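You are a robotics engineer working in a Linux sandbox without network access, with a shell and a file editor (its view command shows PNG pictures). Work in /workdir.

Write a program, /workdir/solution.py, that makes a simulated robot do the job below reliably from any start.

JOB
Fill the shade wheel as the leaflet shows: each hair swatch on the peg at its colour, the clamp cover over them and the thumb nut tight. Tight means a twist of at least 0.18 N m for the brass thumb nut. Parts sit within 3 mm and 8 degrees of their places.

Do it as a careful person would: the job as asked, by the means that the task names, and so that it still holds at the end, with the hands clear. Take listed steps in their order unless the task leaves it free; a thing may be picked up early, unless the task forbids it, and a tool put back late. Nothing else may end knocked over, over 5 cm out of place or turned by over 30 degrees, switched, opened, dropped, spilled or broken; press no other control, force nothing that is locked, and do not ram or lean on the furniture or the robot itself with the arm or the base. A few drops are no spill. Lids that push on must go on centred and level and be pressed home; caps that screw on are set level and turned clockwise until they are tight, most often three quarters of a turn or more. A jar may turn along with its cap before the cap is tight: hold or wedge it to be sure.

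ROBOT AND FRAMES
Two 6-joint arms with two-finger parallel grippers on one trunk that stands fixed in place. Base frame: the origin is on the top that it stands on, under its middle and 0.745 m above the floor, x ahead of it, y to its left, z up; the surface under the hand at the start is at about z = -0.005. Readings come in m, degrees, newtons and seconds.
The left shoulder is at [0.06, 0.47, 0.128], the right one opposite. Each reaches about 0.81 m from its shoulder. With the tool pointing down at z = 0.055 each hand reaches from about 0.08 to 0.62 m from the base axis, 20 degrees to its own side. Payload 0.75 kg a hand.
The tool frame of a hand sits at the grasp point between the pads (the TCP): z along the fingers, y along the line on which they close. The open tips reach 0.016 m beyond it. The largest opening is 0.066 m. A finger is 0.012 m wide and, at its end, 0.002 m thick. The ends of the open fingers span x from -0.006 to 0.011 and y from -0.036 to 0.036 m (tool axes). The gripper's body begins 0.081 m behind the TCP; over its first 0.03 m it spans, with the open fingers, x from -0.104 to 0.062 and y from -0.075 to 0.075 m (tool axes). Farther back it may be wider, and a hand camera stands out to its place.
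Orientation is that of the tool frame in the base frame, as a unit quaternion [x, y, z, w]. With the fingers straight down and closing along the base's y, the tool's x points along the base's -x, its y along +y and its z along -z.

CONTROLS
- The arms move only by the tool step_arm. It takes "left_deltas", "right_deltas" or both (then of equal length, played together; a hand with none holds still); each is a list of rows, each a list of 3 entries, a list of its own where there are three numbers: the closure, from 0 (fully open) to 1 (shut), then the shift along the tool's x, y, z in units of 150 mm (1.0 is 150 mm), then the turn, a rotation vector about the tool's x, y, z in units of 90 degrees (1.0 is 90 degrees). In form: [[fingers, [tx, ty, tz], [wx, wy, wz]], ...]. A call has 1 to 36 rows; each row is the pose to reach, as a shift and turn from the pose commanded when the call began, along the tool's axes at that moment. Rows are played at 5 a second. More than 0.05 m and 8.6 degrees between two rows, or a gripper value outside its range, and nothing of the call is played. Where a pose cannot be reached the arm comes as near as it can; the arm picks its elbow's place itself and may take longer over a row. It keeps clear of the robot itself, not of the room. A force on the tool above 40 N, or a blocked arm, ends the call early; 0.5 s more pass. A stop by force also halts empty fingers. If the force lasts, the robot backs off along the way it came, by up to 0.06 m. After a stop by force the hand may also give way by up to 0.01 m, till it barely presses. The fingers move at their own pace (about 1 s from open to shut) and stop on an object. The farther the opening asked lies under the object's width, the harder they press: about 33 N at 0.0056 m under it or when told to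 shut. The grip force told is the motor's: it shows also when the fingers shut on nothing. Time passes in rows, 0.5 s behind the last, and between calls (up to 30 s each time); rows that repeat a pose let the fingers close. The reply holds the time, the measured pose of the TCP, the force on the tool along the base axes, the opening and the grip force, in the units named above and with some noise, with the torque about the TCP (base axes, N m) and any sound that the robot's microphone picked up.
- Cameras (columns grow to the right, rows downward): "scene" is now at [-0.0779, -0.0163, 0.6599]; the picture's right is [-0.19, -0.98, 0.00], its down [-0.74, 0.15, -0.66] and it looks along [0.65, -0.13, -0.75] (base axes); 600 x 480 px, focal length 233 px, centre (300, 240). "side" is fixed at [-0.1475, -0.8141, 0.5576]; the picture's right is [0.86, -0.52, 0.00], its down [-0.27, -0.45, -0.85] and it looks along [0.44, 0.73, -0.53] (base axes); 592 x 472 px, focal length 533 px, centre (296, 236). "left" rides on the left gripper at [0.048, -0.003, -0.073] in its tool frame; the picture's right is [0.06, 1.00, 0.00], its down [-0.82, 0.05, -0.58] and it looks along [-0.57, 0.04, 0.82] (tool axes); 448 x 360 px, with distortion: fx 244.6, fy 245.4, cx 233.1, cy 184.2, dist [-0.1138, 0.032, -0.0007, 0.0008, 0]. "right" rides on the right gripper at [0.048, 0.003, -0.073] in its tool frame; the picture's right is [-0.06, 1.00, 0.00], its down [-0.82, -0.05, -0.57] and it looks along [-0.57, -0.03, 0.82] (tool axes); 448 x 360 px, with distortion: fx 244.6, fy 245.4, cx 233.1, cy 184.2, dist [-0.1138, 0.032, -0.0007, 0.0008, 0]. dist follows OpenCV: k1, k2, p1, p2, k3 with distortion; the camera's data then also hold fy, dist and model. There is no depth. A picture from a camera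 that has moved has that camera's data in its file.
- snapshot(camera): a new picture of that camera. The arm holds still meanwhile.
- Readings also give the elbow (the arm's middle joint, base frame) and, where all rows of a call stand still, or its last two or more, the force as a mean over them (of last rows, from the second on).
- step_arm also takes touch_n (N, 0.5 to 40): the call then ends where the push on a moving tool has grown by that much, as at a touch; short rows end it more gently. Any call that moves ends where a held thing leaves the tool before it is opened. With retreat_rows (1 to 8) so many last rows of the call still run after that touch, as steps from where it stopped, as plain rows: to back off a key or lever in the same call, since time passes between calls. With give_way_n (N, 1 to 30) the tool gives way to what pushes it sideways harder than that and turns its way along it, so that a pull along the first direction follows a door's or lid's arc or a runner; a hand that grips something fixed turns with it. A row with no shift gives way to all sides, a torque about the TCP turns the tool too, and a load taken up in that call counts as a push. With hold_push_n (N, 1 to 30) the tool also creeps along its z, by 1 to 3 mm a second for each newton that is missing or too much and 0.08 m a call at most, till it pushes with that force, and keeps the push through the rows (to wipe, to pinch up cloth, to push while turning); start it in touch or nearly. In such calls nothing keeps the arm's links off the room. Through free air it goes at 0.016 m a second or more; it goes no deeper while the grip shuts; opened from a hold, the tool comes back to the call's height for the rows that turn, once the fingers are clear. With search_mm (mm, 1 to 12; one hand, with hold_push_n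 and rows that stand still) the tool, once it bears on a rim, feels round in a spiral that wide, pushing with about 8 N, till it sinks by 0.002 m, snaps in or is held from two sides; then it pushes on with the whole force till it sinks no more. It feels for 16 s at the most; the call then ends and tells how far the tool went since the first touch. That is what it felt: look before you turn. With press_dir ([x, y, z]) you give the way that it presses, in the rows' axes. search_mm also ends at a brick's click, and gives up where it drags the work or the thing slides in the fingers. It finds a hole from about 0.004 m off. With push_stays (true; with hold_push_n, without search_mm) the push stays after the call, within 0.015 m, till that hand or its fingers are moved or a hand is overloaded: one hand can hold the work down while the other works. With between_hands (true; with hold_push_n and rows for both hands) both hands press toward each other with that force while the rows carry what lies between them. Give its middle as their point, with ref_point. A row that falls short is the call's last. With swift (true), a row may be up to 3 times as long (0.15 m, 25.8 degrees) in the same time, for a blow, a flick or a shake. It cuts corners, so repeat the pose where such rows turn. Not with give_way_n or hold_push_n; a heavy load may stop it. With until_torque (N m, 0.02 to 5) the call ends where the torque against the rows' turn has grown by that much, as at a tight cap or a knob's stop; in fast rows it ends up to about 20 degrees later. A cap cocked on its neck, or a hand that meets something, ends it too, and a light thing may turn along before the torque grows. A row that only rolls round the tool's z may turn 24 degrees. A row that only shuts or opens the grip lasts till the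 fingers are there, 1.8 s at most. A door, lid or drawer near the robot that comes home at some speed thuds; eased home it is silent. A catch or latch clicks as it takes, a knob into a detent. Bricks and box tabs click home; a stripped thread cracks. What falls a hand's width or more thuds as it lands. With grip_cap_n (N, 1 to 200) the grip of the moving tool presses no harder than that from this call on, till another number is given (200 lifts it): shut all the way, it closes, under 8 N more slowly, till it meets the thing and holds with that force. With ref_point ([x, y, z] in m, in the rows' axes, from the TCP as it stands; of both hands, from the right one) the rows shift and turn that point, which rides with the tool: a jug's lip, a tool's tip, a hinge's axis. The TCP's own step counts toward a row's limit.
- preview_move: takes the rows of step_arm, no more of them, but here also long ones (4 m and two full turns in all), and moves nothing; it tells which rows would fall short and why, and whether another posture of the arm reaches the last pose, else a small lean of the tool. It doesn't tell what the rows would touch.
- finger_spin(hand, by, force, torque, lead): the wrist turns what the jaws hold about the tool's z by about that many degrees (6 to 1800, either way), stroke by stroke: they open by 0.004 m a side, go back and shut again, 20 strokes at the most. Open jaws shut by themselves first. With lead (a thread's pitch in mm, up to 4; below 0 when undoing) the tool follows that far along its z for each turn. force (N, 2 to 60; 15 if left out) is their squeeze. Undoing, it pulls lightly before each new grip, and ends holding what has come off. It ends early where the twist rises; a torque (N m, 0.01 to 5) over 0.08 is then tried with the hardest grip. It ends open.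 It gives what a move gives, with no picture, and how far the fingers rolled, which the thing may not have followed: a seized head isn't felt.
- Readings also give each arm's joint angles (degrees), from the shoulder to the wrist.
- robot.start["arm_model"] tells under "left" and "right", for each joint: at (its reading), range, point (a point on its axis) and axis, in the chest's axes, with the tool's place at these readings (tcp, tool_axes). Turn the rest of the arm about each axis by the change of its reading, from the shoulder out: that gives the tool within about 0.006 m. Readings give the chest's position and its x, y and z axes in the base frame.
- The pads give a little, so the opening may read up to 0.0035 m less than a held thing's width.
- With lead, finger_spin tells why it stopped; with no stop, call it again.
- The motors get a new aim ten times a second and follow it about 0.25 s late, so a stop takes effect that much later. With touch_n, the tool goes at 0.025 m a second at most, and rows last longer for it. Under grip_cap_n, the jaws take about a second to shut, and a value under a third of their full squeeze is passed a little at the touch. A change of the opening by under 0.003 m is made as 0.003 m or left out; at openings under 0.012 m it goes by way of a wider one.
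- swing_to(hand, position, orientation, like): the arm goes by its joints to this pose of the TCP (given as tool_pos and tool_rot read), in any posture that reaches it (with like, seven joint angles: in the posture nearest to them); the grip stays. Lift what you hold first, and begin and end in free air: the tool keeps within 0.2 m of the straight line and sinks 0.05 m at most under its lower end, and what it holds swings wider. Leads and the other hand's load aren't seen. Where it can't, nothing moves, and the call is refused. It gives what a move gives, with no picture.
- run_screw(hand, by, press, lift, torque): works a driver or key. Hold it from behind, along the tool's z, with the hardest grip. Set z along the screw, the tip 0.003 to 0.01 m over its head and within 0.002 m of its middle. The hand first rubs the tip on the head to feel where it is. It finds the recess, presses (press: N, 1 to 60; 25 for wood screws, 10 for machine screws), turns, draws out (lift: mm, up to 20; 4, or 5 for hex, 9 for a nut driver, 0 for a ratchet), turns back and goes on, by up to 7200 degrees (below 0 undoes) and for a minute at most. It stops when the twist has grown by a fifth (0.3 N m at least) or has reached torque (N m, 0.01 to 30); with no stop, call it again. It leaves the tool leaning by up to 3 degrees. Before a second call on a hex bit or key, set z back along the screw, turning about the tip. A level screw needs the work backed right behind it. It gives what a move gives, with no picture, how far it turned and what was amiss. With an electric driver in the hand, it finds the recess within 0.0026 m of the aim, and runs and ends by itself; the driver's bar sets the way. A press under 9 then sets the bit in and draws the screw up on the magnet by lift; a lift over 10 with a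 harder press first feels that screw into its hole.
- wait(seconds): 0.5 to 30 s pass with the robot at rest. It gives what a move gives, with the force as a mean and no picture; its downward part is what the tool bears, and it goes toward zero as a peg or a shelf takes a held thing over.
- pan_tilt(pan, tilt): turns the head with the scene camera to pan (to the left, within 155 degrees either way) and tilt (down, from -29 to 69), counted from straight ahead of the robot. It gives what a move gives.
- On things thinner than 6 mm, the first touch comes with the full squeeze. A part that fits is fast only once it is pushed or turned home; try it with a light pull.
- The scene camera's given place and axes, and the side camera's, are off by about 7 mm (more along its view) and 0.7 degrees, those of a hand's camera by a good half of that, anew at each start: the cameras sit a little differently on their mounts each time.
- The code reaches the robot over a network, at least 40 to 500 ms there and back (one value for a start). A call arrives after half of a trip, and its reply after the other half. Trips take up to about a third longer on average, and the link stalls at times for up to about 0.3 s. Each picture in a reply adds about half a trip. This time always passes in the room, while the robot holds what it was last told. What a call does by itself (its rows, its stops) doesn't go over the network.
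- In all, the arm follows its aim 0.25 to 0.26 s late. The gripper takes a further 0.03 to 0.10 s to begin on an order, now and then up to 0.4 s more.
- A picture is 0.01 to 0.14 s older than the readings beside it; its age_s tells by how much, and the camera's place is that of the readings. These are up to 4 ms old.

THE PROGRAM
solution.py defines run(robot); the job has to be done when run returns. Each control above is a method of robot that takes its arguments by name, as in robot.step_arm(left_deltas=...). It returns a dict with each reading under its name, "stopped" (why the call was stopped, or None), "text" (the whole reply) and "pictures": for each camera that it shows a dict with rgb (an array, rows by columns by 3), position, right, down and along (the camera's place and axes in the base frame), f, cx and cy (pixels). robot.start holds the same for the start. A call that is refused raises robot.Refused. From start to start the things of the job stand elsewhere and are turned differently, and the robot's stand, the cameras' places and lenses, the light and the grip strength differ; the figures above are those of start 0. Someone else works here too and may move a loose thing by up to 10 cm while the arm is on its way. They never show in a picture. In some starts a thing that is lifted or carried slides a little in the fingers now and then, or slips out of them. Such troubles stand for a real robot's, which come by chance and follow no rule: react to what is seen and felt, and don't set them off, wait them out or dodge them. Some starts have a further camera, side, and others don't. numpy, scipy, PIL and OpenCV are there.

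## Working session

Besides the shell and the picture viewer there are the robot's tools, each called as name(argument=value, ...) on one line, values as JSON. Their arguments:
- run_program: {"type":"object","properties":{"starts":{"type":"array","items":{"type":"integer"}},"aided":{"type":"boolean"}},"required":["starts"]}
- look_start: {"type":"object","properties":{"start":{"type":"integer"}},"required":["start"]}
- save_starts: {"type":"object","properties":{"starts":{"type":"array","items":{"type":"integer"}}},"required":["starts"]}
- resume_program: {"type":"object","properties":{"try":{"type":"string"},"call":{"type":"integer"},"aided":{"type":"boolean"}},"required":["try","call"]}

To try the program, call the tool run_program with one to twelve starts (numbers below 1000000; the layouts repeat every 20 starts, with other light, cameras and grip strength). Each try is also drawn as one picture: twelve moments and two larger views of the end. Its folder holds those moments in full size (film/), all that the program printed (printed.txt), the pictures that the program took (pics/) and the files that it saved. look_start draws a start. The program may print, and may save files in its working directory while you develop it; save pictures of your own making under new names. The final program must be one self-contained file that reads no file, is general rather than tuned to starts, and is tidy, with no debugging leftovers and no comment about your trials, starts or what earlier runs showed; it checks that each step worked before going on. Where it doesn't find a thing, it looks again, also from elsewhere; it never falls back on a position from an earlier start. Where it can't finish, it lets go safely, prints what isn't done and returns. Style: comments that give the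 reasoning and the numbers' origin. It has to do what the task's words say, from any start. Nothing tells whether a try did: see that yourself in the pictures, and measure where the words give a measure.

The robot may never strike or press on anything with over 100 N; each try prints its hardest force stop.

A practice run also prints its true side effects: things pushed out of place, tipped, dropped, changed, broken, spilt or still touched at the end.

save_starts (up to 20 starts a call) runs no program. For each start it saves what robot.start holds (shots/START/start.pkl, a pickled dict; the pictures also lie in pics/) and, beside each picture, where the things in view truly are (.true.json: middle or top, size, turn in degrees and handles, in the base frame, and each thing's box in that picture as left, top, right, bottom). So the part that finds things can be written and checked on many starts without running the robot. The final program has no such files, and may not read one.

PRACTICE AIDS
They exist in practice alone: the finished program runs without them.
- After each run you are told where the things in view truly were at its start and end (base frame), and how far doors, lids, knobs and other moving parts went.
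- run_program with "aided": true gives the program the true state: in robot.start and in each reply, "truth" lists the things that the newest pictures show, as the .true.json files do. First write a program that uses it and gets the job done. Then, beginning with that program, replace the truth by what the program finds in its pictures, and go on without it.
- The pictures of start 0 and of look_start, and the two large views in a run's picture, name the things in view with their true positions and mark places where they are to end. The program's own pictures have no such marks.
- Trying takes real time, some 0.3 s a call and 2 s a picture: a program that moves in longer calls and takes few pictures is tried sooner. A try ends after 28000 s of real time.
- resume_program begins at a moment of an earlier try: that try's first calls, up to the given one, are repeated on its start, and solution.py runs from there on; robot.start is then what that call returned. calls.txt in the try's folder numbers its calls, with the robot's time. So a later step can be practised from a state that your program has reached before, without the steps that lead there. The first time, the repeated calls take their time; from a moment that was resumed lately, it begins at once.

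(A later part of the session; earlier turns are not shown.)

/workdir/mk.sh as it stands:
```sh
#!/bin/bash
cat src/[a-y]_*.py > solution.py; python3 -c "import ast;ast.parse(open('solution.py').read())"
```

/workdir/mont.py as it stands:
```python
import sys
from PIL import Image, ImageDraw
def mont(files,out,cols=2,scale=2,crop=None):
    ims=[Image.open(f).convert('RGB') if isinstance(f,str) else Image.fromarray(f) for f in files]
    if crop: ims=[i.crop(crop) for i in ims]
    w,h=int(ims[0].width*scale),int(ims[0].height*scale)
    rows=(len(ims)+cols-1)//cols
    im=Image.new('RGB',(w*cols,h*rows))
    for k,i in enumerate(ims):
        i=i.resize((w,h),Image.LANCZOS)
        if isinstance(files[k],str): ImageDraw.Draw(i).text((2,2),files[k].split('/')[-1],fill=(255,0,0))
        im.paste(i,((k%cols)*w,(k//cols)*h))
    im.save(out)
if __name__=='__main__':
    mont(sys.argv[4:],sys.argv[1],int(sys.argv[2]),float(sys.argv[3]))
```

run_program(starts=[100000,110001,120002,130003,140004,150005,160006,170007,180008,190009,200010,210011])

```text
start 100000: the program ran to its end; ended at 668 s after 557 calls; force stops 0; side effects: none; picture: runs/049_start100000/film.png
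truly, at the start (base frame, m): shade wheel stand middle [0.273, -0.068, 0.031], turned 86.0 degrees; red hair swatch middle [0.265, -0.307, 0.009], turned -7.0 degrees; orange hair swatch middle [0.247, -0.456, 0.009], turned -7.0 degrees; yellow hair swatch middle [0.29, 0.218, 0.009], turned -4.0 degrees; green hair swatch middle [0.242, -0.506, 0.009], turned -7.0 degrees; teal hair swatch middle [0.3, 0.368, 0.009], turned -4.0 degrees; blue hair swatch middle [0.284, 0.119, 0.009], turned -4.0 degrees; purple hair swatch middle [0.259, -0.357, 0.009], turned -7.0 degrees; pink hair swatch middle [0.293, 0.268, 0.009], turned -4.0 degrees; white hair swatch middle [0.27, -0.258, 0.009], turned -7.0 degrees; grey hair swatch middle [0.253, -0.407, 0.009], turned -7.0 degrees; brown hair swatch middle [0.296, 0.318, 0.009], turned -4.0 degrees; black hair swatch middle [0.287, 0.168, 0.009], turned -4.0 degrees; clamp cover middle [0.407, 0.176, 0.006], turned -94.0 degrees; brass thumb nut middle [0.381, -0.336, 0.006], turned -97.0 degrees; cream parts board middle [0.345, 0.24, -0.001], turned -94.0 degrees
truly, at the end (base frame, m): shade wheel stand middle [0.273, -0.07, 0.031], turned 82.0 degrees; red hair swatch middle [0.197, -0.059, 0.04], turned 172.0 degrees; orange hair swatch middle [0.213, -0.022, 0.04], turned 142.0 degrees; yellow hair swatch middle [0.245, 0.001, 0.04], turned 112.0 degrees; green hair swatch middle [0.284, 0.007, 0.04], turned 82.0 degrees; teal hair swatch middle [0.321, -0.009, 0.04], turned 52.0 degrees; blue hair swatch middle [0.345, -0.041, 0.04], turned 22.0 degrees; purple hair swatch middle [0.349, -0.081, 0.04], turned -8.0 degrees; pink hair swatch middle [0.333, -0.118, 0.04], turned -38.0 degrees; white hair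 swatch middle [0.302, -0.141, 0.04], turned -68.0 degrees; grey hair swatch middle [0.262, -0.146, 0.04], turned -98.0 degrees; brown hair swatch middle [0.226, -0.13, 0.04], turned -128.0 degrees; black hair swatch middle [0.202, -0.098, 0.04], turned -159.0 degrees; clamp cover middle [0.273, -0.069, 0.052], turned -16.0 degrees; brass thumb nut middle [0.273, -0.07, 0.068], turned -87.0 degrees; green parts board middle [0.309, -0.388, -0.001], turned -97.0 degrees
Done: the wheel is filled and clamped tight.

start 110001: the program ran to its end; ended at 665 s after 563 calls; force stops 0; side effects: none; picture: runs/049_start110001/film.png
truly, at the start (base frame, m): shade wheel stand middle [0.352, -0.015, 0.036], turned 104.0 degrees; red hair swatch middle [0.276, -0.224, 0.014], turned -11.0 degrees; orange hair swatch middle [0.248, -0.372, 0.014], turned -11.0 degrees; yellow hair swatch middle [0.319, 0.262, 0.014], turned -6.0 degrees; green hair swatch middle [0.238, -0.421, 0.014], turned -11.0 degrees; teal hair swatch middle [0.335, 0.411, 0.014], turned -6.0 degrees; blue hair swatch middle [0.308, 0.162, 0.014], turned -6.0 degrees; purple hair swatch middle [0.266, -0.273, 0.014], turned -11.0 degrees; pink hair swatch middle [0.324, 0.311, 0.014], turned -6.0 degrees; white hair swatch middle [0.285, -0.175, 0.014], turned -11.0 degrees; grey hair swatch middle [0.257, -0.322, 0.014], turned -11.0 degrees; brown hair swatch middle [0.33, 0.361, 0.014], turned -6.0 degrees; black hair swatch middle [0.313, 0.212, 0.014], turned -6.0 degrees; clamp cover middle [0.419, 0.183, 0.011], turned -6.0 degrees; brass thumb nut middle [0.38, -0.24, 0.011], turned -65.0 degrees; cream parts board middle [0.374, 0.281, 0.004], turned -96.0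 degrees
truly, at the end (base frame, m): shade wheel stand middle [0.353, -0.02, 0.036], turned 99.0 degrees; red hair swatch middle [0.277, -0.033, 0.045], turned -171.0 degrees; orange hair swatch middle [0.281, 0.007, 0.045], turned 159.0 degrees; yellow hair swatch middle [0.305, 0.04, 0.045], turned 129.0 degrees; green hair swatch middle [0.341, 0.056, 0.045], turned 99.0 degrees; teal hair swatch middle [0.38, 0.052, 0.045], turned 69.0 degrees; blue hair swatch middle [0.413, 0.028, 0.045], turned 39.0 degrees; purple hair swatch middle [0.429, -0.009, 0.045], turned 9.0 degrees; pink hair swatch middle [0.425, -0.048, 0.045], turned -21.0 degrees; white hair swatch middle [0.402, -0.08, 0.045], turned -51.0 degrees; grey hair swatch middle [0.365, -0.097, 0.045], turned -81.0 degrees; brown hair swatch middle [0.326, -0.092, 0.045], turned -111.0 degrees; black hair swatch middle [0.294, -0.069, 0.045], turned -141.0 degrees; clamp cover middle [0.353, -0.02, 0.057], turned 76.0 degrees; brass thumb nut middle [0.353, -0.02, 0.073], turned 123.0 degrees; green parts board middle [0.314, -0.308, 0.004], turned -101.0 degrees
Done: the wheel is filled and clamped tight.

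start 120002: the program ran to its end; ended at 624 s after 577 calls; force stops 0; side effects: none; picture: runs/049_start120002/film.png
truly, at the start (base frame, m): shade wheel stand middle [0.262, -0.065, 0.037], turned 67.0 degrees; red hair swatch middle [0.258, -0.276, 0.015], turned -2.0 degrees; orange hair swatch middle [0.254, -0.426, 0.015], turned -2.0 degrees; yellow hair swatch middle [0.302, 0.23, 0.015], turned -11.0 degrees; green hair swatch middle [0.252, -0.476, 0.015], turned -2.0 degrees; teal hair swatch middle [0.331, 0.377, 0.015], turned -11.0 degrees; blue hair swatch middle [0.283, 0.132, 0.015], turned -11.0 degrees; purple hair swatch middle [0.257, -0.326, 0.015], turned -2.0 degrees; pink hair swatch middle [0.312, 0.279, 0.015], turned -11.0 degrees; white hair swatch middle [0.26, -0.226, 0.015], turned -2.0 degrees; grey hair swatch middle [0.255, -0.376, 0.015], turned -2.0 degrees; brown hair swatch middle [0.321, 0.328, 0.015], turned -11.0 degrees; black hair swatch middle [0.293, 0.181, 0.015], turned -11.0 degrees; clamp cover middle [0.412, 0.173, 0.012], turned -101.0 degrees; brass thumb nut middle [0.393, -0.299, 0.012], turned -117.0 degrees; cream parts board middle [0.359, 0.244, 0.005], turned -101.0 degrees
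truly, at the end (base frame, m): shade wheel stand middle [0.263, -0.067, 0.037], turned 62.0 degrees; red hair swatch middle [0.194, -0.032, 0.046], turned 152.0 degrees; orange hair swatch middle [0.222, -0.002, 0.046], turned 122.0 degrees; yellow hair swatch middle [0.259, 0.01, 0.046], turned 93.0 degrees; green hair swatch middle [0.299, 0.001, 0.046], turned 62.0 degrees; teal hair swatch middle [0.327, -0.026, 0.046], turned 32.0 degrees; blue hair swatch middle [0.34, -0.064, 0.046], turned 3.0 degrees; purple hair swatch middle [0.331, -0.103, 0.046], turned -28.0 degrees; pink hair swatch middle [0.304, -0.132, 0.046], turned -58.0 degrees; white hair swatch middle [0.266, -0.144, 0.046], turned -88.0 degrees; grey hair swatch middle [0.227, -0.135, 0.046], turned -118.0 degrees; brown hair swatch middle [0.198, -0.109, 0.046], turned -148.0 degrees; black hair swatch middle [0.186, -0.07, 0.046], turned -177.0 degrees; clamp cover middle [0.262, -0.068, 0.058], turned -39.0 degrees; brass thumb nut middle [0.263, -0.067, 0.074], turned -108.0 degrees; green parts board middle [0.309, -0.353, 0.005], turned -92.0 degrees
Done: the wheel is filled and clamped tight.

start 130003: the program ran to its end; ended at 887 s after 591 calls; force stops 0; side effects: none; picture: runs/049_start130003/film.png
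truly, at the start (base frame, m): shade wheel stand middle [0.309, -0.118, 0.036], turned -176.0 degrees; red hair swatch middle [0.261, -0.309, 0.014], turned -5.0 degrees; orange hair swatch middle [0.248, -0.458, 0.014], turned -5.0 degrees; yellow hair swatch middle [0.301, 0.218, 0.014], turned -13.0 degrees; green hair swatch middle [0.244, -0.508, 0.014], turned -5.0 degrees; teal hair swatch middle [0.334, 0.364, 0.014], turned -13.0 degrees; blue hair swatch middle [0.28, 0.12, 0.014], turned -13.0 degrees; purple hair swatch middle [0.257, -0.358, 0.014], turned -5.0 degrees; pink hair swatch middle [0.312, 0.266, 0.014], turned -13.0 degrees; white hair swatch middle [0.265, -0.259, 0.014], turned -5.0 degrees; grey hair swatch middle [0.252, -0.408, 0.014], turned -5.0 degrees; brown hair swatch middle [0.323, 0.315, 0.014], turned -13.0 degrees; black hair swatch middle [0.291, 0.169, 0.014], turned -13.0 degrees; clamp cover middle [0.415, 0.119, 0.011], turned -126.0 degrees; brass thumb nut middle [0.397, -0.292, 0.011], turned 34.0 degrees; cream parts board middle [0.359, 0.23, 0.004], turned -103.0 degrees
truly, at the end (base frame, m): shade wheel stand middle [0.31, -0.125, 0.036], turned 176.0 degrees; red hair swatch middle [0.305, -0.202, 0.045], turned -93.0 degrees; orange hair swatch middle [0.267, -0.188, 0.045], turned -124.0 degrees; yellow hair swatch middle [0.241, -0.159, 0.045], turned -153.0 degrees; green hair swatch middle [0.233, -0.12, 0.045], turned 176.0 degrees; teal hair swatch middle [0.246, -0.082, 0.045], turned 147.0 degrees; blue hair swatch middle [0.276, -0.055, 0.045], turned 116.0 degrees; purple hair swatch middle [0.314, -0.048, 0.045], turned 86.0 degrees; pink hair swatch middle [0.353, -0.061, 0.045], turned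 55.0 degrees; white hair swatch middle [0.379, -0.09, 0.045], turned 27.0 degrees; grey hair swatch middle [0.386, -0.13, 0.045], turned -4.0 degrees; brown hair swatch middle [0.373, -0.167, 0.045], turned -33.0 degrees; black hair swatch middle [0.344, -0.194, 0.045], turned -64.0 degrees; clamp cover middle [0.31, -0.124, 0.057], turned -84.0 degrees; brass thumb nut middle [0.31, -0.125, 0.073], turned 22.0 degrees; green parts board middle [0.307, -0.388, 0.004], turned -95.0 degrees
Done: the wheel is filled and clamped tight.

start 140004: the program ran to its end; ended at 653 s after 568 calls; force stops 0; side effects: none; picture: runs/049_start140004/film.png
truly, at the start (base frame, m): shade wheel stand middle [0.292, -0.049, 0.035], turned 165.0 degrees; red hair swatch middle [0.286, -0.264, 0.013], turned 7.0 degrees; orange hair swatch middle [0.303, -0.413, 0.013], turned 7.0 degrees; yellow hair swatch middle [0.226, 0.214, 0.013], turned 9.0 degrees; green hair swatch middle [0.309, -0.463, 0.013], turned 7.0 degrees; teal hair swatch middle [0.203, 0.362, 0.013], turned 9.0 degrees; blue hair swatch middle [0.242, 0.115, 0.013], turned 9.0 degrees; purple hair swatch middle [0.292, -0.314, 0.013], turned 7.0 degrees; pink hair swatch middle [0.219, 0.264, 0.013], turned 9.0 degrees; white hair swatch middle [0.28, -0.214, 0.013], turned 7.0 degrees; grey hair swatch middle [0.298, -0.363, 0.013], turned 7.0 degrees; brown hair swatch middle [0.211, 0.313, 0.013], turned 9.0 degrees; black hair swatch middle [0.234, 0.165, 0.013], turned 9.0 degrees; clamp cover middle [0.349, 0.198, 0.01], turned -81.0 degrees; brass thumb nut middle [0.379, -0.228, 0.01], turned 18.0 degrees; cream parts board middle [0.275, 0.247, 0.002], turned -81.0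 degrees
truly, at the end (base frame, m): shade wheel stand middle [0.292, -0.054, 0.035], turned 160.0 degrees; red hair swatch middle [0.265, -0.126, 0.044], turned -111.0 degrees; orange hair swatch middle [0.233, -0.103, 0.044], turned -140.0 degrees; yellow hair swatch middle [0.216, -0.067, 0.044], turned -170.0 degrees; green hair swatch middle [0.22, -0.028, 0.044], turned 159.0 degrees; teal hair swatch middle [0.243, 0.005, 0.044], turned 129.0 degrees; blue hair swatch middle [0.279, 0.022, 0.044], turned 100.0 degrees; purple hair swatch middle [0.319, 0.018, 0.044], turned 70.0 degrees; pink hair swatch middle [0.352, -0.005, 0.044], turned 40.0 degrees; white hair swatch middle [0.368, -0.042, 0.044], turned 9.0 degrees; grey hair swatch middle [0.364, -0.082, 0.044], turned -22.0 degrees; brown hair swatch middle [0.341, -0.114, 0.044], turned -50.0 degrees; black hair swatch middle [0.304, -0.13, 0.044], turned -81.0 degrees; clamp cover middle [0.292, -0.054, 0.055], turned 95.0 degrees; brass thumb nut middle [0.292, -0.054, 0.071], turned 17.0 degrees; green parts board middle [0.347, -0.332, 0.002], turned -83.0 degrees
Done: the wheel is filled and clamped tight.

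start 150005: the program ran to its end; ended at 711 s after 567 calls; force stops 0; side effects: none; picture: runs/049_start150005/film.png
truly, at the start (base frame, m): shade wheel stand middle [0.353, -0.014, 0.038], turned -8.0 degrees; red hair swatch middle [0.306, -0.26, 0.016], turned 12.0 degrees; orange hair swatch middle [0.337, -0.407, 0.016], turned 12.0 degrees; yellow hair swatch middle [0.247, 0.242, 0.016], turned 5.0 degrees; green hair swatch middle [0.348, -0.456, 0.016], turned 12.0 degrees; teal hair swatch middle [0.233, 0.392, 0.016], turned 5.0 degrees; blue hair swatch middle [0.256, 0.143, 0.016], turned 5.0 degrees; purple hair swatch middle [0.316, -0.309, 0.016], turned 12.0 degrees; pink hair swatch middle [0.242, 0.292, 0.016], turned 5.0 degrees; white hair swatch middle [0.296, -0.211, 0.016], turned 12.0 degrees; grey hair swatch middle [0.327, -0.358, 0.016], turned 12.0 degrees; brown hair swatch middle [0.237, 0.342, 0.016], turned 5.0 degrees; black hair swatch middle [0.252, 0.192, 0.016], turned 5.0 degrees; clamp cover middle [0.369, 0.196, 0.013], turned -164.0 degrees; brass thumb nut middle [0.418, -0.207, 0.013], turned -133.0 degrees; shade wheel leaflet middle [0.612, -0.056, 0.131], turned -77.0 degrees
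truly, at the end (base frame, m): shade wheel stand middle [0.354, -0.017, 0.038], turned -12.0 degrees; red hair swatch middle [0.371, 0.058, 0.047], turned 78.0 degrees; orange hair swatch middle [0.406, 0.04, 0.047], turned 48.0 degrees; yellow hair swatch middle [0.428, 0.006, 0.047], turned 17.0 degrees; green hair swatch middle [0.43, -0.033, 0.047], turned -12.0 degrees; teal hair swatch middle [0.412, -0.069, 0.047], turned -42.0 degrees; blue hair swatch middle [0.378, -0.091, 0.047], turned -72.0 degrees; purple hair swatch middle [0.339, -0.093, 0.047], turned -102.0 degrees; pink hair swatch middle [0.303, -0.074, 0.047], turned -132.0 degrees; white hair swatch middle [0.281, -0.041, 0.047], turned -162.0 degrees; grey hair swatch middle [0.279, -0.001, 0.047], turned 168.0 degrees; brown hair swatch middle [0.298, 0.035, 0.047], turned 138.0 degrees; black hair swatch middle [0.331, 0.056, 0.047], turned 108.0 degrees; clamp cover middle [0.355, -0.017, 0.058], turned 163.0 degrees; brass thumb nut middle [0.354, -0.017, 0.074], turned -12.0 degrees; green parts board middle [0.374, -0.322, 0.005], turned -78.0 degrees
Done: the wheel is filled and clamped tight.

start 160006: the program ran to its end; ended at 629 s after 576 calls; force stops 0; side effects: none; picture: runs/049_start160006/film.png
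truly, at the start (base frame, m): shade wheel stand middle [0.26, 0.042, 0.032], turned -82.0 degrees; red hair swatch middle [0.21, -0.174, 0.01], turned -6.0 degrees; orange hair swatch middle [0.196, -0.324, 0.01], turned -6.0 degrees; yellow hair swatch middle [0.276, 0.339, 0.01], turned -13.0 degrees; green hair swatch middle [0.191, -0.374, 0.01], turned -6.0 degrees; teal hair swatch middle [0.309, 0.486, 0.01], turned -13.0 degrees; blue hair swatch middle [0.254, 0.242, 0.01], turned -13.0 degrees; purple hair swatch middle [0.206, -0.224, 0.01], turned -6.0 degrees; pink hair swatch middle [0.287, 0.388, 0.01], turned -13.0 degrees; white hair swatch middle [0.215, -0.125, 0.01], turned -6.0 degrees; grey hair swatch middle [0.201, -0.274, 0.01], turned -6.0 degrees; brown hair swatch middle [0.298, 0.437, 0.01], turned -13.0 degrees; black hair swatch middle [0.265, 0.29, 0.01], turned -13.0 degrees; clamp cover middle [0.384, 0.261, 0.007], turned 13.0 degrees; brass thumb nut middle [0.332, -0.231, 0.007], turned 75.0 degrees; green parts board middle [0.256, -0.254, -0.001], turned -96.0 degrees
truly, at the end (base frame, m): shade wheel stand middle [0.249, 0.004, 0.032], turned -93.0 degrees; red hair swatch middle [0.326, -0.001, 0.041], turned -3.0 degrees; orange hair swatch middle [0.314, -0.038, 0.041], turned -33.0 degrees; yellow hair swatch middle [0.285, -0.064, 0.041], turned -62.0 degrees; green hair swatch middle [0.245, -0.073, 0.041], turned -92.0 degrees; teal hair swatch middle [0.208, -0.061, 0.041], turned -124.0 degrees; blue hair swatch middle [0.181, -0.03, 0.041], turned -154.0 degrees; purple hair swatch middle [0.172, 0.007, 0.041], turned 177.0 degrees; pink hair swatch middle [0.184, 0.044, 0.041], turned 148.0 degrees; white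 hair swatch middle [0.213, 0.071, 0.041], turned 119.0 degrees; grey hair swatch middle [0.253, 0.08, 0.041], turned 87.0 degrees; brown hair swatch middle [0.291, 0.068, 0.041], turned 56.0 degrees; black hair swatch middle [0.318, 0.038, 0.041], turned 26.0 degrees; clamp cover middle [0.249, 0.003, 0.053], turned -21.0 degrees; brass thumb nut middle [0.249, 0.004, 0.069], turned -149.0 degrees; cream parts board middle [0.333, 0.352, -0.001], turned -103.0 degrees
thumb nut: it doesn't go onto its pin
Done: the wheel is filled and clamped tight.

start 170007: the program ran to its end; ended at 780 s after 567 calls; force stops 0; side effects: none; picture: runs/049_start170007/film.png
truly, at the start (base frame, m): shade wheel stand middle [0.347, -0.013, 0.038], turned 23.0 degrees; red hair swatch middle [0.305, -0.269, 0.016], turned 12.0 degrees; orange hair swatch middle [0.337, -0.416, 0.016], turned 12.0 degrees; yellow hair swatch middle [0.255, 0.253, 0.016], turned 6.0 degrees; green hair swatch middle [0.347, -0.464, 0.016], turned 12.0 degrees; teal hair swatch middle [0.24, 0.402, 0.016], turned 6.0 degrees; blue hair swatch middle [0.265, 0.153, 0.016], turned 6.0 degrees; purple hair swatch middle [0.315, -0.318, 0.016], turned 12.0 degrees; pink hair swatch middle [0.25, 0.302, 0.016], turned 6.0 degrees; white hair swatch middle [0.294, -0.22, 0.016], turned 12.0 degrees; grey hair swatch middle [0.326, -0.367, 0.016], turned 12.0 degrees; brown hair swatch middle [0.245, 0.352, 0.016], turned 6.0 degrees; black hair swatch middle [0.26, 0.203, 0.016], turned 6.0 degrees; clamp cover middle [0.393, 0.256, 0.013], turned -13.0 degrees; brass thumb nut middle [0.403, -0.304, 0.013], turned -89.0 degrees; shade wheel leaflet middle [0.603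, -0.037, 0.132], turned -83.0 degrees
truly, at the end (base frame, m): shade wheel stand middle [0.347, -0.015, 0.038], turned 21.0 degrees; red hair swatch middle [0.32, 0.057, 0.047], turned 111.0 degrees; orange hair swatch middle [0.36, 0.06, 0.047], turned 81.0 degrees; yellow hair swatch middle [0.396, 0.045, 0.047], turned 51.0 degrees; green hair swatch middle [0.419, 0.011, 0.047], turned 20.0 degrees; teal hair swatch middle [0.423, -0.029, 0.047], turned -10.0 degrees; blue hair swatch middle [0.406, -0.064, 0.047], turned -40.0 degrees; purple hair swatch middle [0.374, -0.088, 0.047], turned -69.0 degrees; pink hair swatch middle [0.335, -0.091, 0.047], turned -99.0 degrees; white hair swatch middle [0.298, -0.074, 0.047], turned -129.0 degrees; grey hair swatch middle [0.275, -0.042, 0.047], turned -159.0 degrees; brown hair swatch middle [0.272, -0.003, 0.047], turned 171.0 degrees; black hair swatch middle [0.287, 0.034, 0.047], turned 141.0 degrees; clamp cover middle [0.347, -0.015, 0.059], turned -52.0 degrees; brass thumb nut middle [0.347, -0.015, 0.075], turned 96.0 degrees; green parts board middle [0.373, -0.331, 0.006], turned -78.0 degrees
Done: the wheel is filled and clamped tight.

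start 180008: the program ran to its end; ended at 783 s after 523 calls; force stops 0; side effects: none; picture: runs/049_start180008/film.png
truly, at the start (base frame, m): shade wheel stand middle [0.317, -0.013, 0.037], turned -176.0 degrees; red hair swatch middle [0.283, -0.243, 0.015], turned 10.0 degrees; orange hair swatch middle [0.308, -0.391, 0.015], turned 10.0 degrees; yellow hair swatch middle [0.243, 0.284, 0.015], turned 2.0 degrees; green hair swatch middle [0.316, -0.441, 0.015], turned 10.0 degrees; teal hair swatch middle [0.239, 0.434, 0.015], turned 2.0 degrees; blue hair swatch middle [0.246, 0.184, 0.015], turned 2.0 degrees; purple hair swatch middle [0.291, -0.293, 0.015], turned 10.0 degrees; pink hair swatch middle [0.242, 0.334, 0.015], turned 2.0 degrees; white hair swatch middle [0.275, -0.194, 0.015], turned 10.0 degrees; grey hair swatch middle [0.3, -0.342, 0.015], turned 10.0 degrees; brown hair swatch middle [0.241, 0.384, 0.015], turned 2.0 degrees; black hair swatch middle [0.245, 0.234, 0.015], turned 2.0 degrees; clamp cover middle [0.363, 0.252, 0.012], turned -88.0 degrees; brass thumb nut middle [0.387, -0.223, 0.012], turned 40.0 degrees; cream parts board middle [0.296, 0.31, 0.005], turned -88.0 degrees
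truly, at the end (base frame, m): shade wheel stand middle [0.319, -0.02, 0.037], turned 175.0 degrees; red hair swatch middle [0.313, -0.097, 0.046], turned -95.0 degrees; orange hair swatch middle [0.275, -0.083, 0.046], turned -125.0 degrees; yellow hair swatch middle [0.249, -0.053, 0.046], turned -155.0 degrees; green hair swatch middle [0.243, -0.014, 0.046], turned 176.0 degrees; teal hair swatch middle [0.256, 0.024, 0.046], turned 145.0 degrees; blue hair swatch middle [0.287, 0.05, 0.046], turned 115.0 degrees; purple hair swatch middle [0.325, 0.056, 0.046], turned 86.0 degrees; pink hair swatch middle [0.363, 0.043, 0.046], turned 55.0 degrees; white hair swatch middle [0.389, 0.013, 0.046], turned 25.0 degrees; grey hair swatch middle [0.396, -0.026, 0.046], turned -5.0 degrees; brown hair swatch middle [0.382, -0.064, 0.046], turned -35.0 degrees; black hair swatch middle [0.352, -0.09, 0.046], turned -65.0 degrees; clamp cover middle [0.32, -0.02, 0.058], turned -64.0 degrees; brass thumb nut middle [0.319, -0.02, 0.074], turned -145.0 degrees; cream parts board middle [0.296, 0.31, 0.005], turned -88.0 degrees
Done: the wheel is filled and clamped tight.

start 190009: the program ran to its end; ended at 715 s after 629 calls; force stops 0; side effects: none; picture: runs/049_start190009/film.png
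truly, at the start (base frame, m): shade wheel stand middle [0.301, 0.055, 0.037], turned 107.0 degrees; red hair swatch middle [0.248, -0.153, 0.015], turned -9.0 degrees; orange hair swatch middle [0.225, -0.301, 0.015], turned -9.0 degrees; yellow hair swatch middle [0.303, 0.357, 0.015], turned -10.0 degrees; green hair swatch middle [0.217, -0.35, 0.015], turned -9.0 degrees; teal hair swatch middle [0.328, 0.505, 0.015], turned -10.0 degrees; blue hair swatch middle [0.286, 0.258, 0.015], turned -10.0 degrees; purple hair swatch middle [0.241, -0.202, 0.015], turned -9.0 degrees; pink hair swatch middle [0.311, 0.406, 0.015], turned -10.0 degrees; white hair swatch middle [0.256, -0.103, 0.015], turned -9.0 degrees; grey hair swatch middle [0.233, -0.251, 0.015], turned -9.0 degrees; brown hair swatch middle [0.32, 0.455, 0.015], turned -10.0 degrees; black hair swatch middle [0.294, 0.308, 0.015], turned -10.0 degrees; clamp cover middle [0.429, 0.313, 0.012], turned 141.0 degrees; brass thumb nut middle [0.364, -0.186, 0.012], turned -99.0 degrees; green parts board middle [0.289, -0.235, 0.005], turned -99.0 degrees
truly, at the end (base frame, m): shade wheel stand middle [0.383, 0.07, 0.037], turned 105.0 degrees; red hair swatch middle [0.309, 0.05, 0.046], turned -165.0 degrees; orange hair swatch middle [0.308, 0.089, 0.046], turned 165.0 degrees; yellow hair swatch middle [0.329, 0.124, 0.046], turned 135.0 degrees; green hair swatch middle [0.363, 0.144, 0.046], turned 105.0 degrees; teal hair swatch middle [0.403, 0.144, 0.046], turned 75.0 degrees; blue hair swatch middle [0.438, 0.124, 0.046], turned 45.0 degrees; purple hair swatch middle [0.457, 0.09, 0.046], turned 15.0 degrees; pink hair swatch middle [0.457, 0.051, 0.046], turned -14.0 degrees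; white hair swatch middle [0.438, 0.016, 0.046], turned -45.0 degrees; grey hair swatch middle [0.404, -0.004, 0.046], turned -74.0 degrees; brown hair swatch middle [0.364, -0.005, 0.046], turned -105.0 degrees; black hair swatch middle [0.329, 0.015, 0.046], turned -134.0 degrees; clamp cover middle [0.383, 0.069, 0.058], turned 67.0 degrees; brass thumb nut middle [0.383, 0.07, 0.074], turned 125.0 degrees; cream parts board middle [0.359, 0.372, 0.005], turned -100.0 degrees
Done: the wheel is filled and clamped tight.

start 200010: the program ran to its end; ended at 745 s after 627 calls; force stops 0; side effects: none; picture: runs/049_start200010/film.png
truly, at the start (base frame, m): shade wheel stand middle [0.315, 0.013, 0.036], turned -12.0 degrees; red hair swatch middle [0.236, -0.236, 0.014], turned 0.0 degrees; orange hair swatch middle [0.236, -0.386, 0.014], turned 0.0 degrees; yellow hair swatch middle [0.228, 0.289, 0.014], turned -9.0 degrees; green hair swatch middle [0.236, -0.436, 0.014], turned 0.0 degrees; teal hair swatch middle [0.251, 0.438, 0.014], turned -9.0 degrees; blue hair swatch middle [0.212, 0.191, 0.014], turned -9.0 degrees; purple hair swatch middle [0.236, -0.286, 0.014], turned 0.0 degrees; pink hair swatch middle [0.235, 0.339, 0.014], turned -9.0 degrees; white hair swatch middle [0.236, -0.186, 0.014], turned 0.0 degrees; grey hair swatch middle [0.236, -0.336, 0.014], turned 0.0 degrees; brown hair swatch middle [0.243, 0.388, 0.014], turned -9.0 degrees; black hair swatch middle [0.22, 0.24, 0.014], turned -9.0 degrees; clamp cover middle [0.34, 0.237, 0.011], turned -99.0 degrees; brass thumb nut middle [0.342, -0.223, 0.011], turned 163.0 degrees; cream parts board middle [0.284, 0.306, 0.003], turned -99.0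 degrees
truly, at the end (base frame, m): shade wheel stand middle [0.307, -0.019, 0.036], turned -16.0 degrees; red hair swatch middle [0.328, 0.055, 0.045], turned 75.0 degrees; orange hair swatch middle [0.362, 0.035, 0.045], turned 44.0 degrees; yellow hair swatch middle [0.382, -0.001, 0.045], turned 14.0 degrees; green hair swatch middle [0.381, -0.041, 0.045], turned -16.0 degrees; teal hair swatch middle [0.361, -0.074, 0.045], turned -45.0 degrees; blue hair swatch middle [0.327, -0.094, 0.045], turned -76.0 degrees; purple hair swatch middle [0.286, -0.093, 0.045], turned -106.0 degrees; pink hair swatch middle [0.252, -0.073, 0.045], turned -136.0 degrees; white hair swatch middle [0.233, -0.038, 0.045], turned -166.0 degrees; grey hair swatch middle [0.233, 0.001, 0.045], turned 165.0 degrees; brown hair swatch middle [0.254, 0.036, 0.045], turned 134.0 degrees; black hair swatch middle [0.288, 0.055, 0.045], turned 105.0 degrees; clamp cover middle [0.307, -0.02, 0.057], turned -130.0 degrees; brass thumb nut middle [0.307, -0.019, 0.073], turned 34.0 degrees; green parts board middle [0.289, -0.311, 0.003], turned -90.0 degrees
thumb nut: stopped in row 6 (right hand): the held thing left the tool; the commanded pose is now the measured one
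Done: the wheel is filled and clamped tight.

start 210011: the program ran to its end; ended at 829 s after 619 calls; force stops 0; side effects: none; picture: runs/049_start210011/film.png
truly, at the start (base frame, m): shade wheel stand middle [0.36, -0.078, 0.039], turned -89.0 degrees; red hair swatch middle [0.285, -0.274, 0.017], turned 2.0 degrees; orange hair swatch middle [0.291, -0.424, 0.017], turned 2.0 degrees; yellow hair swatch middle [0.297, 0.237, 0.017], turned -1.0 degrees; green hair swatch middle [0.293, -0.474, 0.017], turned 2.0 degrees; teal hair swatch middle [0.299, 0.387, 0.017], turned -1.0 degrees; blue hair swatch middle [0.296, 0.137, 0.017], turned -1.0 degrees; purple hair swatch middle [0.287, -0.324, 0.017], turned 2.0 degrees; pink hair swatch middle [0.298, 0.287, 0.017], turned -1.0 degrees; white hair swatch middle [0.283, -0.224, 0.017], turned 2.0 degrees; grey hair swatch middle [0.289, -0.374, 0.017], turned 2.0 degrees; brown hair swatch middle [0.298, 0.337, 0.017], turned -1.0 degrees; black hair swatch middle [0.297, 0.187, 0.017], turned -1.0 degrees; clamp cover middle [0.409, 0.155, 0.014], turned -167.0 degrees; brass thumb nut middle [0.377, -0.318, 0.014], turned 3.0 degrees; cream parts board middle [0.35, 0.261, 0.006], turned -91.0 degrees
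truly, at the end (base frame, m): shade wheel stand middle [0.363, -0.081, 0.039], turned -94.0 degrees; red hair swatch middle [0.44, -0.087, 0.048], turned -4.0 degrees; orange hair swatch middle [0.426, -0.125, 0.048], turned -34.0 degrees; yellow hair swatch middle [0.396, -0.151, 0.048], turned -65.0 degrees; green hair swatch middle [0.357, -0.158, 0.048], turned -95.0 degrees; teal hair swatch middle [0.32, -0.145, 0.048], turned -124.0 degrees; blue hair swatch middle [0.294, -0.114, 0.048], turned -154.0 degrees; purple hair swatch middle [0.286, -0.075, 0.048], turned 176.0 degrees; pink hair swatch middle [0.3, -0.038, 0.048], turned 146.0 degrees; white hair swatch middle [0.33, -0.012, 0.048], turned 115.0 degrees; grey hair swatch middle [0.369, -0.005, 0.048], turned 85.0 degrees; brown hair swatch middle [0.407, -0.018, 0.048], turned 54.0 degrees; black hair swatch middle [0.432, -0.048, 0.048], turned 26.0 degrees; clamp cover middle [0.363, -0.082, 0.059], turned -110.0 degrees; brass thumb nut middle [0.363, -0.081, 0.075], turned 44.0 degrees; green parts board middle [0.341, -0.347, 0.006], turned -88.0 degrees
Done: the wheel is filled and clamped tight.
```

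View /workdir/runs/049_start160006/film.png

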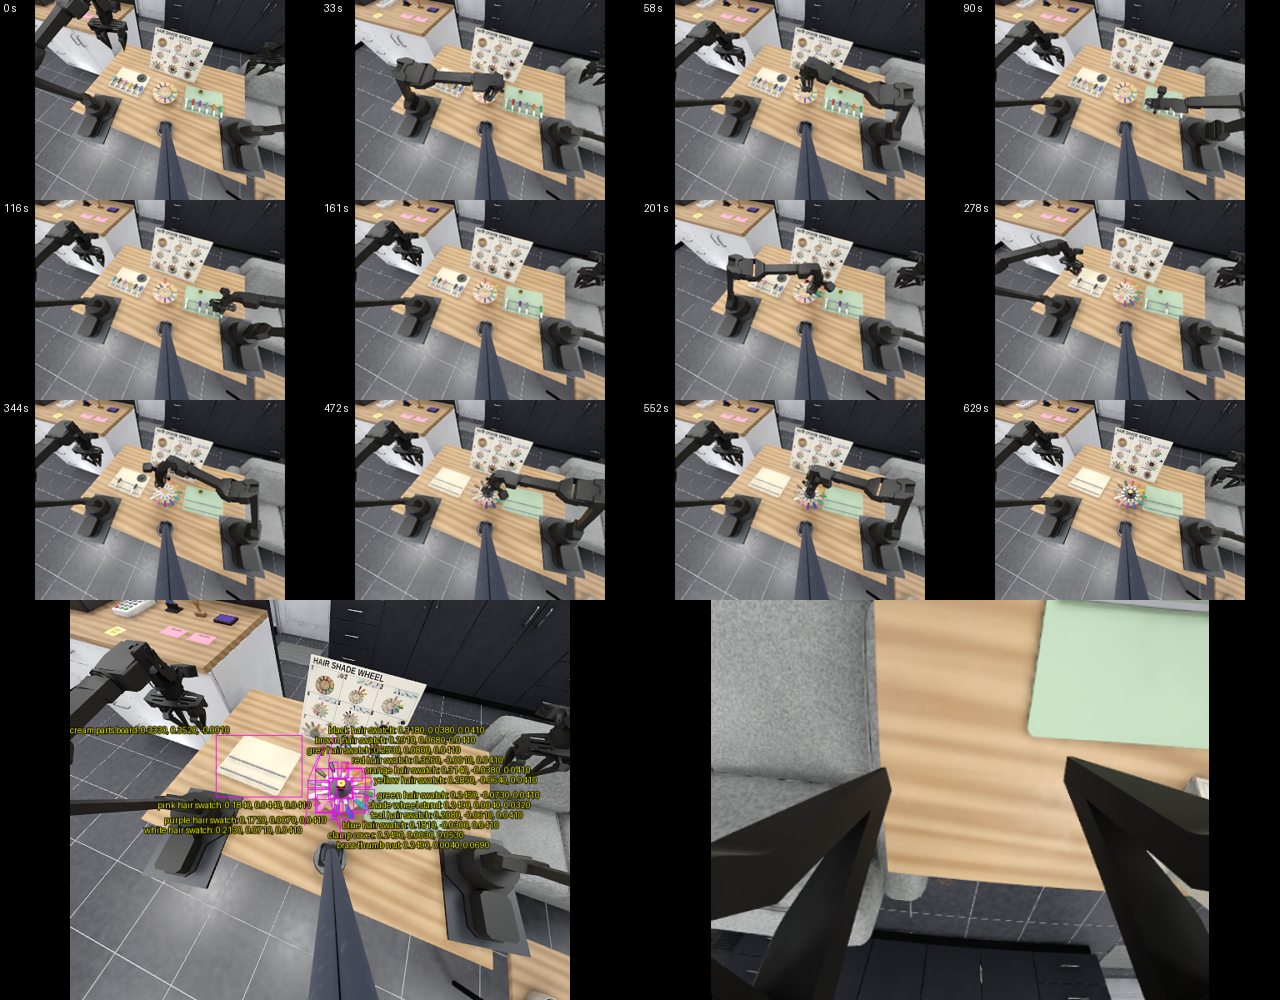

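```bash
cd /workdir && cp solution.py final_v1.py; ls runs/049_start160006 runs/049_start160006/film; sed -n 395,520p runs/049_start160006/calls.txt | cut -c1-100 | paste - - - | head -45; ls runs/049_start160006/pics | grep png | tail -60 | tr '\n' ' '; cat runs/049_start160006/pics/100_*.json
```

```text
runs/049_start160006:
calls.txt
film
film.png
pics
printed.txt
solution.py

runs/049_start160006/film:
00_0s.png
01_33s.png
02_58s.png
03_90s.png
04_116s.png
05_161s.png
06_201s.png
07_278s.png
08_344s.png
09_472s.png
10_552s.png
11_629s.png
395 436.7 s snapshot	396 438.2 s step_arm	397 439.4 s step_arm
398 439.6 s snapshot	399 440.9 s step_arm	400 441.7 s step_arm
401 443.0 s step_arm	402 443.1 s snapshot	403 445.6 s step_arm
404 448.3 s swing_to	405 449.7 s step_arm	406 449.9 s snapshot
407 450.8 s step_arm	408 450.9 s snapshot	409 451.9 s step_arm
410 452.9 s step_arm	411 453.7 s step_arm	412 453.9 s snapshot
413 454.9 s step_arm	414 455.0 s snapshot	415 456.0 s step_arm
416 456.1 s snapshot	417 457.2 s step_arm	418 458.2 s step_arm
419 459.0 s step_arm	420 459.2 s snapshot	421 460.1 s step_arm
422 460.2 s snapshot	423 461.2 s step_arm	424 461.3 s snapshot
425 462.5 s step_arm	426 463.3 s step_arm	427 464.3 s step_arm
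428 465.1 s step_arm	429 465.3 s snapshot	430 466.2 s step_arm
431 466.3 s snapshot	432 467.3 s step_arm	433 467.4 s snapshot
434 468.4 s step_arm	435 469.4 s step_arm	436 470.2 s step_arm
437 470.4 s snapshot	438 471.3 s step_arm	439 471.4 s snapshot
440 472.4 s step_arm	441 472.5 s snapshot	442 473.4 s step_arm
443 474.3 s step_arm	444 475.3 s step_arm	445 476.1 s step_arm
446 476.5 s snapshot	447 477.4 s step_arm	448 477.5 s snapshot
449 478.5 s step_arm	450 478.6 s snapshot	451 479.6 s step_arm
452 480.5 s step_arm	453 481.3 s step_arm	454 482.3 s step_arm
455 483.2 s step_arm	456 483.3 s snapshot	457 484.2 s step_arm
458 484.4 s snapshot	459 485.3 s step_arm	460 485.4 s snapshot
461 486.4 s step_arm	462 487.4 s step_arm	463 488.3 s step_arm
464 488.4 s snapshot	465 489.3 s step_arm	466 490.1 s step_arm
467 491.0 s step_arm	468 492.4 s step_arm	469 494.0 s swing_to
470 496.2 s step_arm	471 496.3 s snapshot	472 497.6 s step_arm
473 498.5 s step_arm	474 499.5 s step_arm	475 500.7 s step_arm
476 502.6 s step_arm	477 503.6 s swing_to	478 505.2 s step_arm
479 505.3 s snapshot	480 506.8 s step_arm	481 506.9 s snapshot
482 508.6 s step_arm	483 509.8 s step_arm	484 509.9 s snapshot
485 511.4 s step_arm	486 512.2 s step_arm	487 513.5 s step_arm
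488 513.6 s snapshot	489 516.1 s step_arm	490 517.7 s swing_to
491 519.2 s step_arm	492 519.3 s snapshot	493 520.2 s step_arm
494 520.4 s snapshot	495 521.3 s step_arm	496 522.1 s step_arm
497 522.3 s snapshot	498 523.2 s step_arm	499 524.1 s step_arm
500 525.1 s step_arm	501 526.3 s step_arm	502 526.5 s snapshot
503 527.4 s step_arm	504 528.6 s step_arm	505 529.7 s swing_to
506 531.1 s step_arm	507 531.2 s snapshot	508 532.2 s step_arm
509 533.0 s step_arm	510 533.8 s step_arm	511 534.7 s step_arm
512 536.1 s step_arm	513 540.1 s step_arm	514 541.0 s step_arm
515 542.2 s step_arm	516 542.3 s snapshot	517 546.0 s step_arm
518 546.9 s step_arm	519 548.1 s step_arm	520 551.7 s step_arm
360_left.png 365_left.png 369_left.png 371_left.png 375_left.png 380_left.png 382_left.png 389_left.png 394_left.png 399_left.png 400_left.png 404_left.png 406_left.png 410_left.png 414_left.png 416_left.png 424_left.png 430_left.png 435_right.png 437_right.png 440_right.png 444_right.png 449_right.png 451_right.png 455_right.png 457_right.png 459_right.png 463_right.png 465_right.png 467_right.png 472_right.png 474_right.png 476_right.png 480_right.png 482_right.png 485_right.png 490_right.png 492_right.png 494_right.png 500_right.png 502_right.png 504_right.png 508_right.png 515_right.png 524_right.png 526_right.png 529_right.png 533_right.png 537_right.png 539_right.png 542_right.png 548_right.png 553_right.png 562_right.png 570_right.png 577_right.png 587_right.png 595_right.png 602_right.png 623_right.png cat: 'runs/049_start160006/pics/100_*.json': No such file or directory
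```

```bash
cd /workdir && d=runs/049_start160006/pics; python3 mont.py /tmp/m.png 4 1 $(for n in 430_left 444_right 449_right 451_right 455_right 457_right 463_right 472_right 490_right 508_right 539_right 542_right; do echo $d/$n.png; done)
```

```text
(no output)
```

View /tmp/m.png

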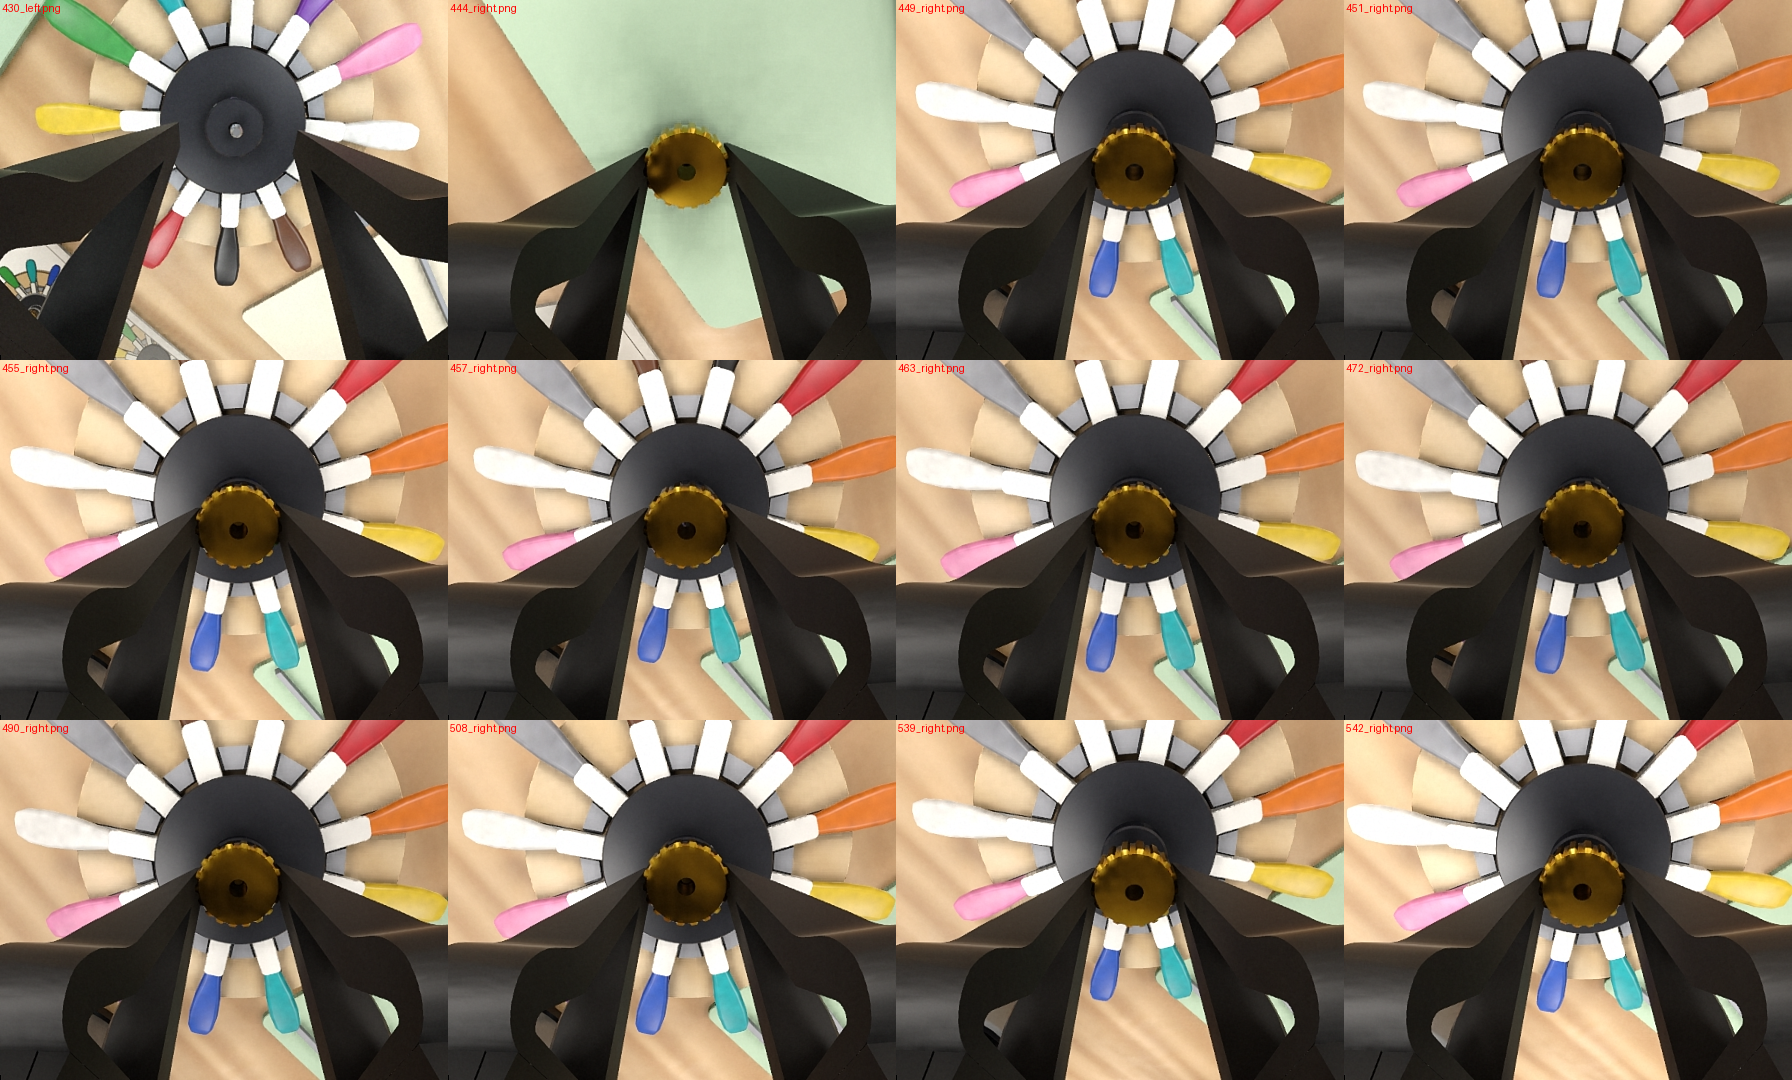

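```bash
cd /workdir && ./mk.sh; python3 - <<'EOF'
import cv2,glob,numpy as np
rows=[]
for r in ('190009','200010'):
    ims=[]
    for f in sorted(glob.glob('runs/049_start%s/film/*.png'%r)):
        im=cv2.imread(f); h,w=im.shape[:2]; im=cv2.resize(im[int(h*.25):int(h*.7),int(w*.3):int(w*.72)],(300,257)); cv2.putText(im,f.split('_')[-1][:-4],(4,16),0,.6,(0,0,255),2); ims.append(im)
    rows+=[np.hstack(ims[:6]),np.hstack(ims[6:])]
cv2.imwrite('/tmp/m.png',np.vstack(rows))
EOF
```

```text
(no output)
```

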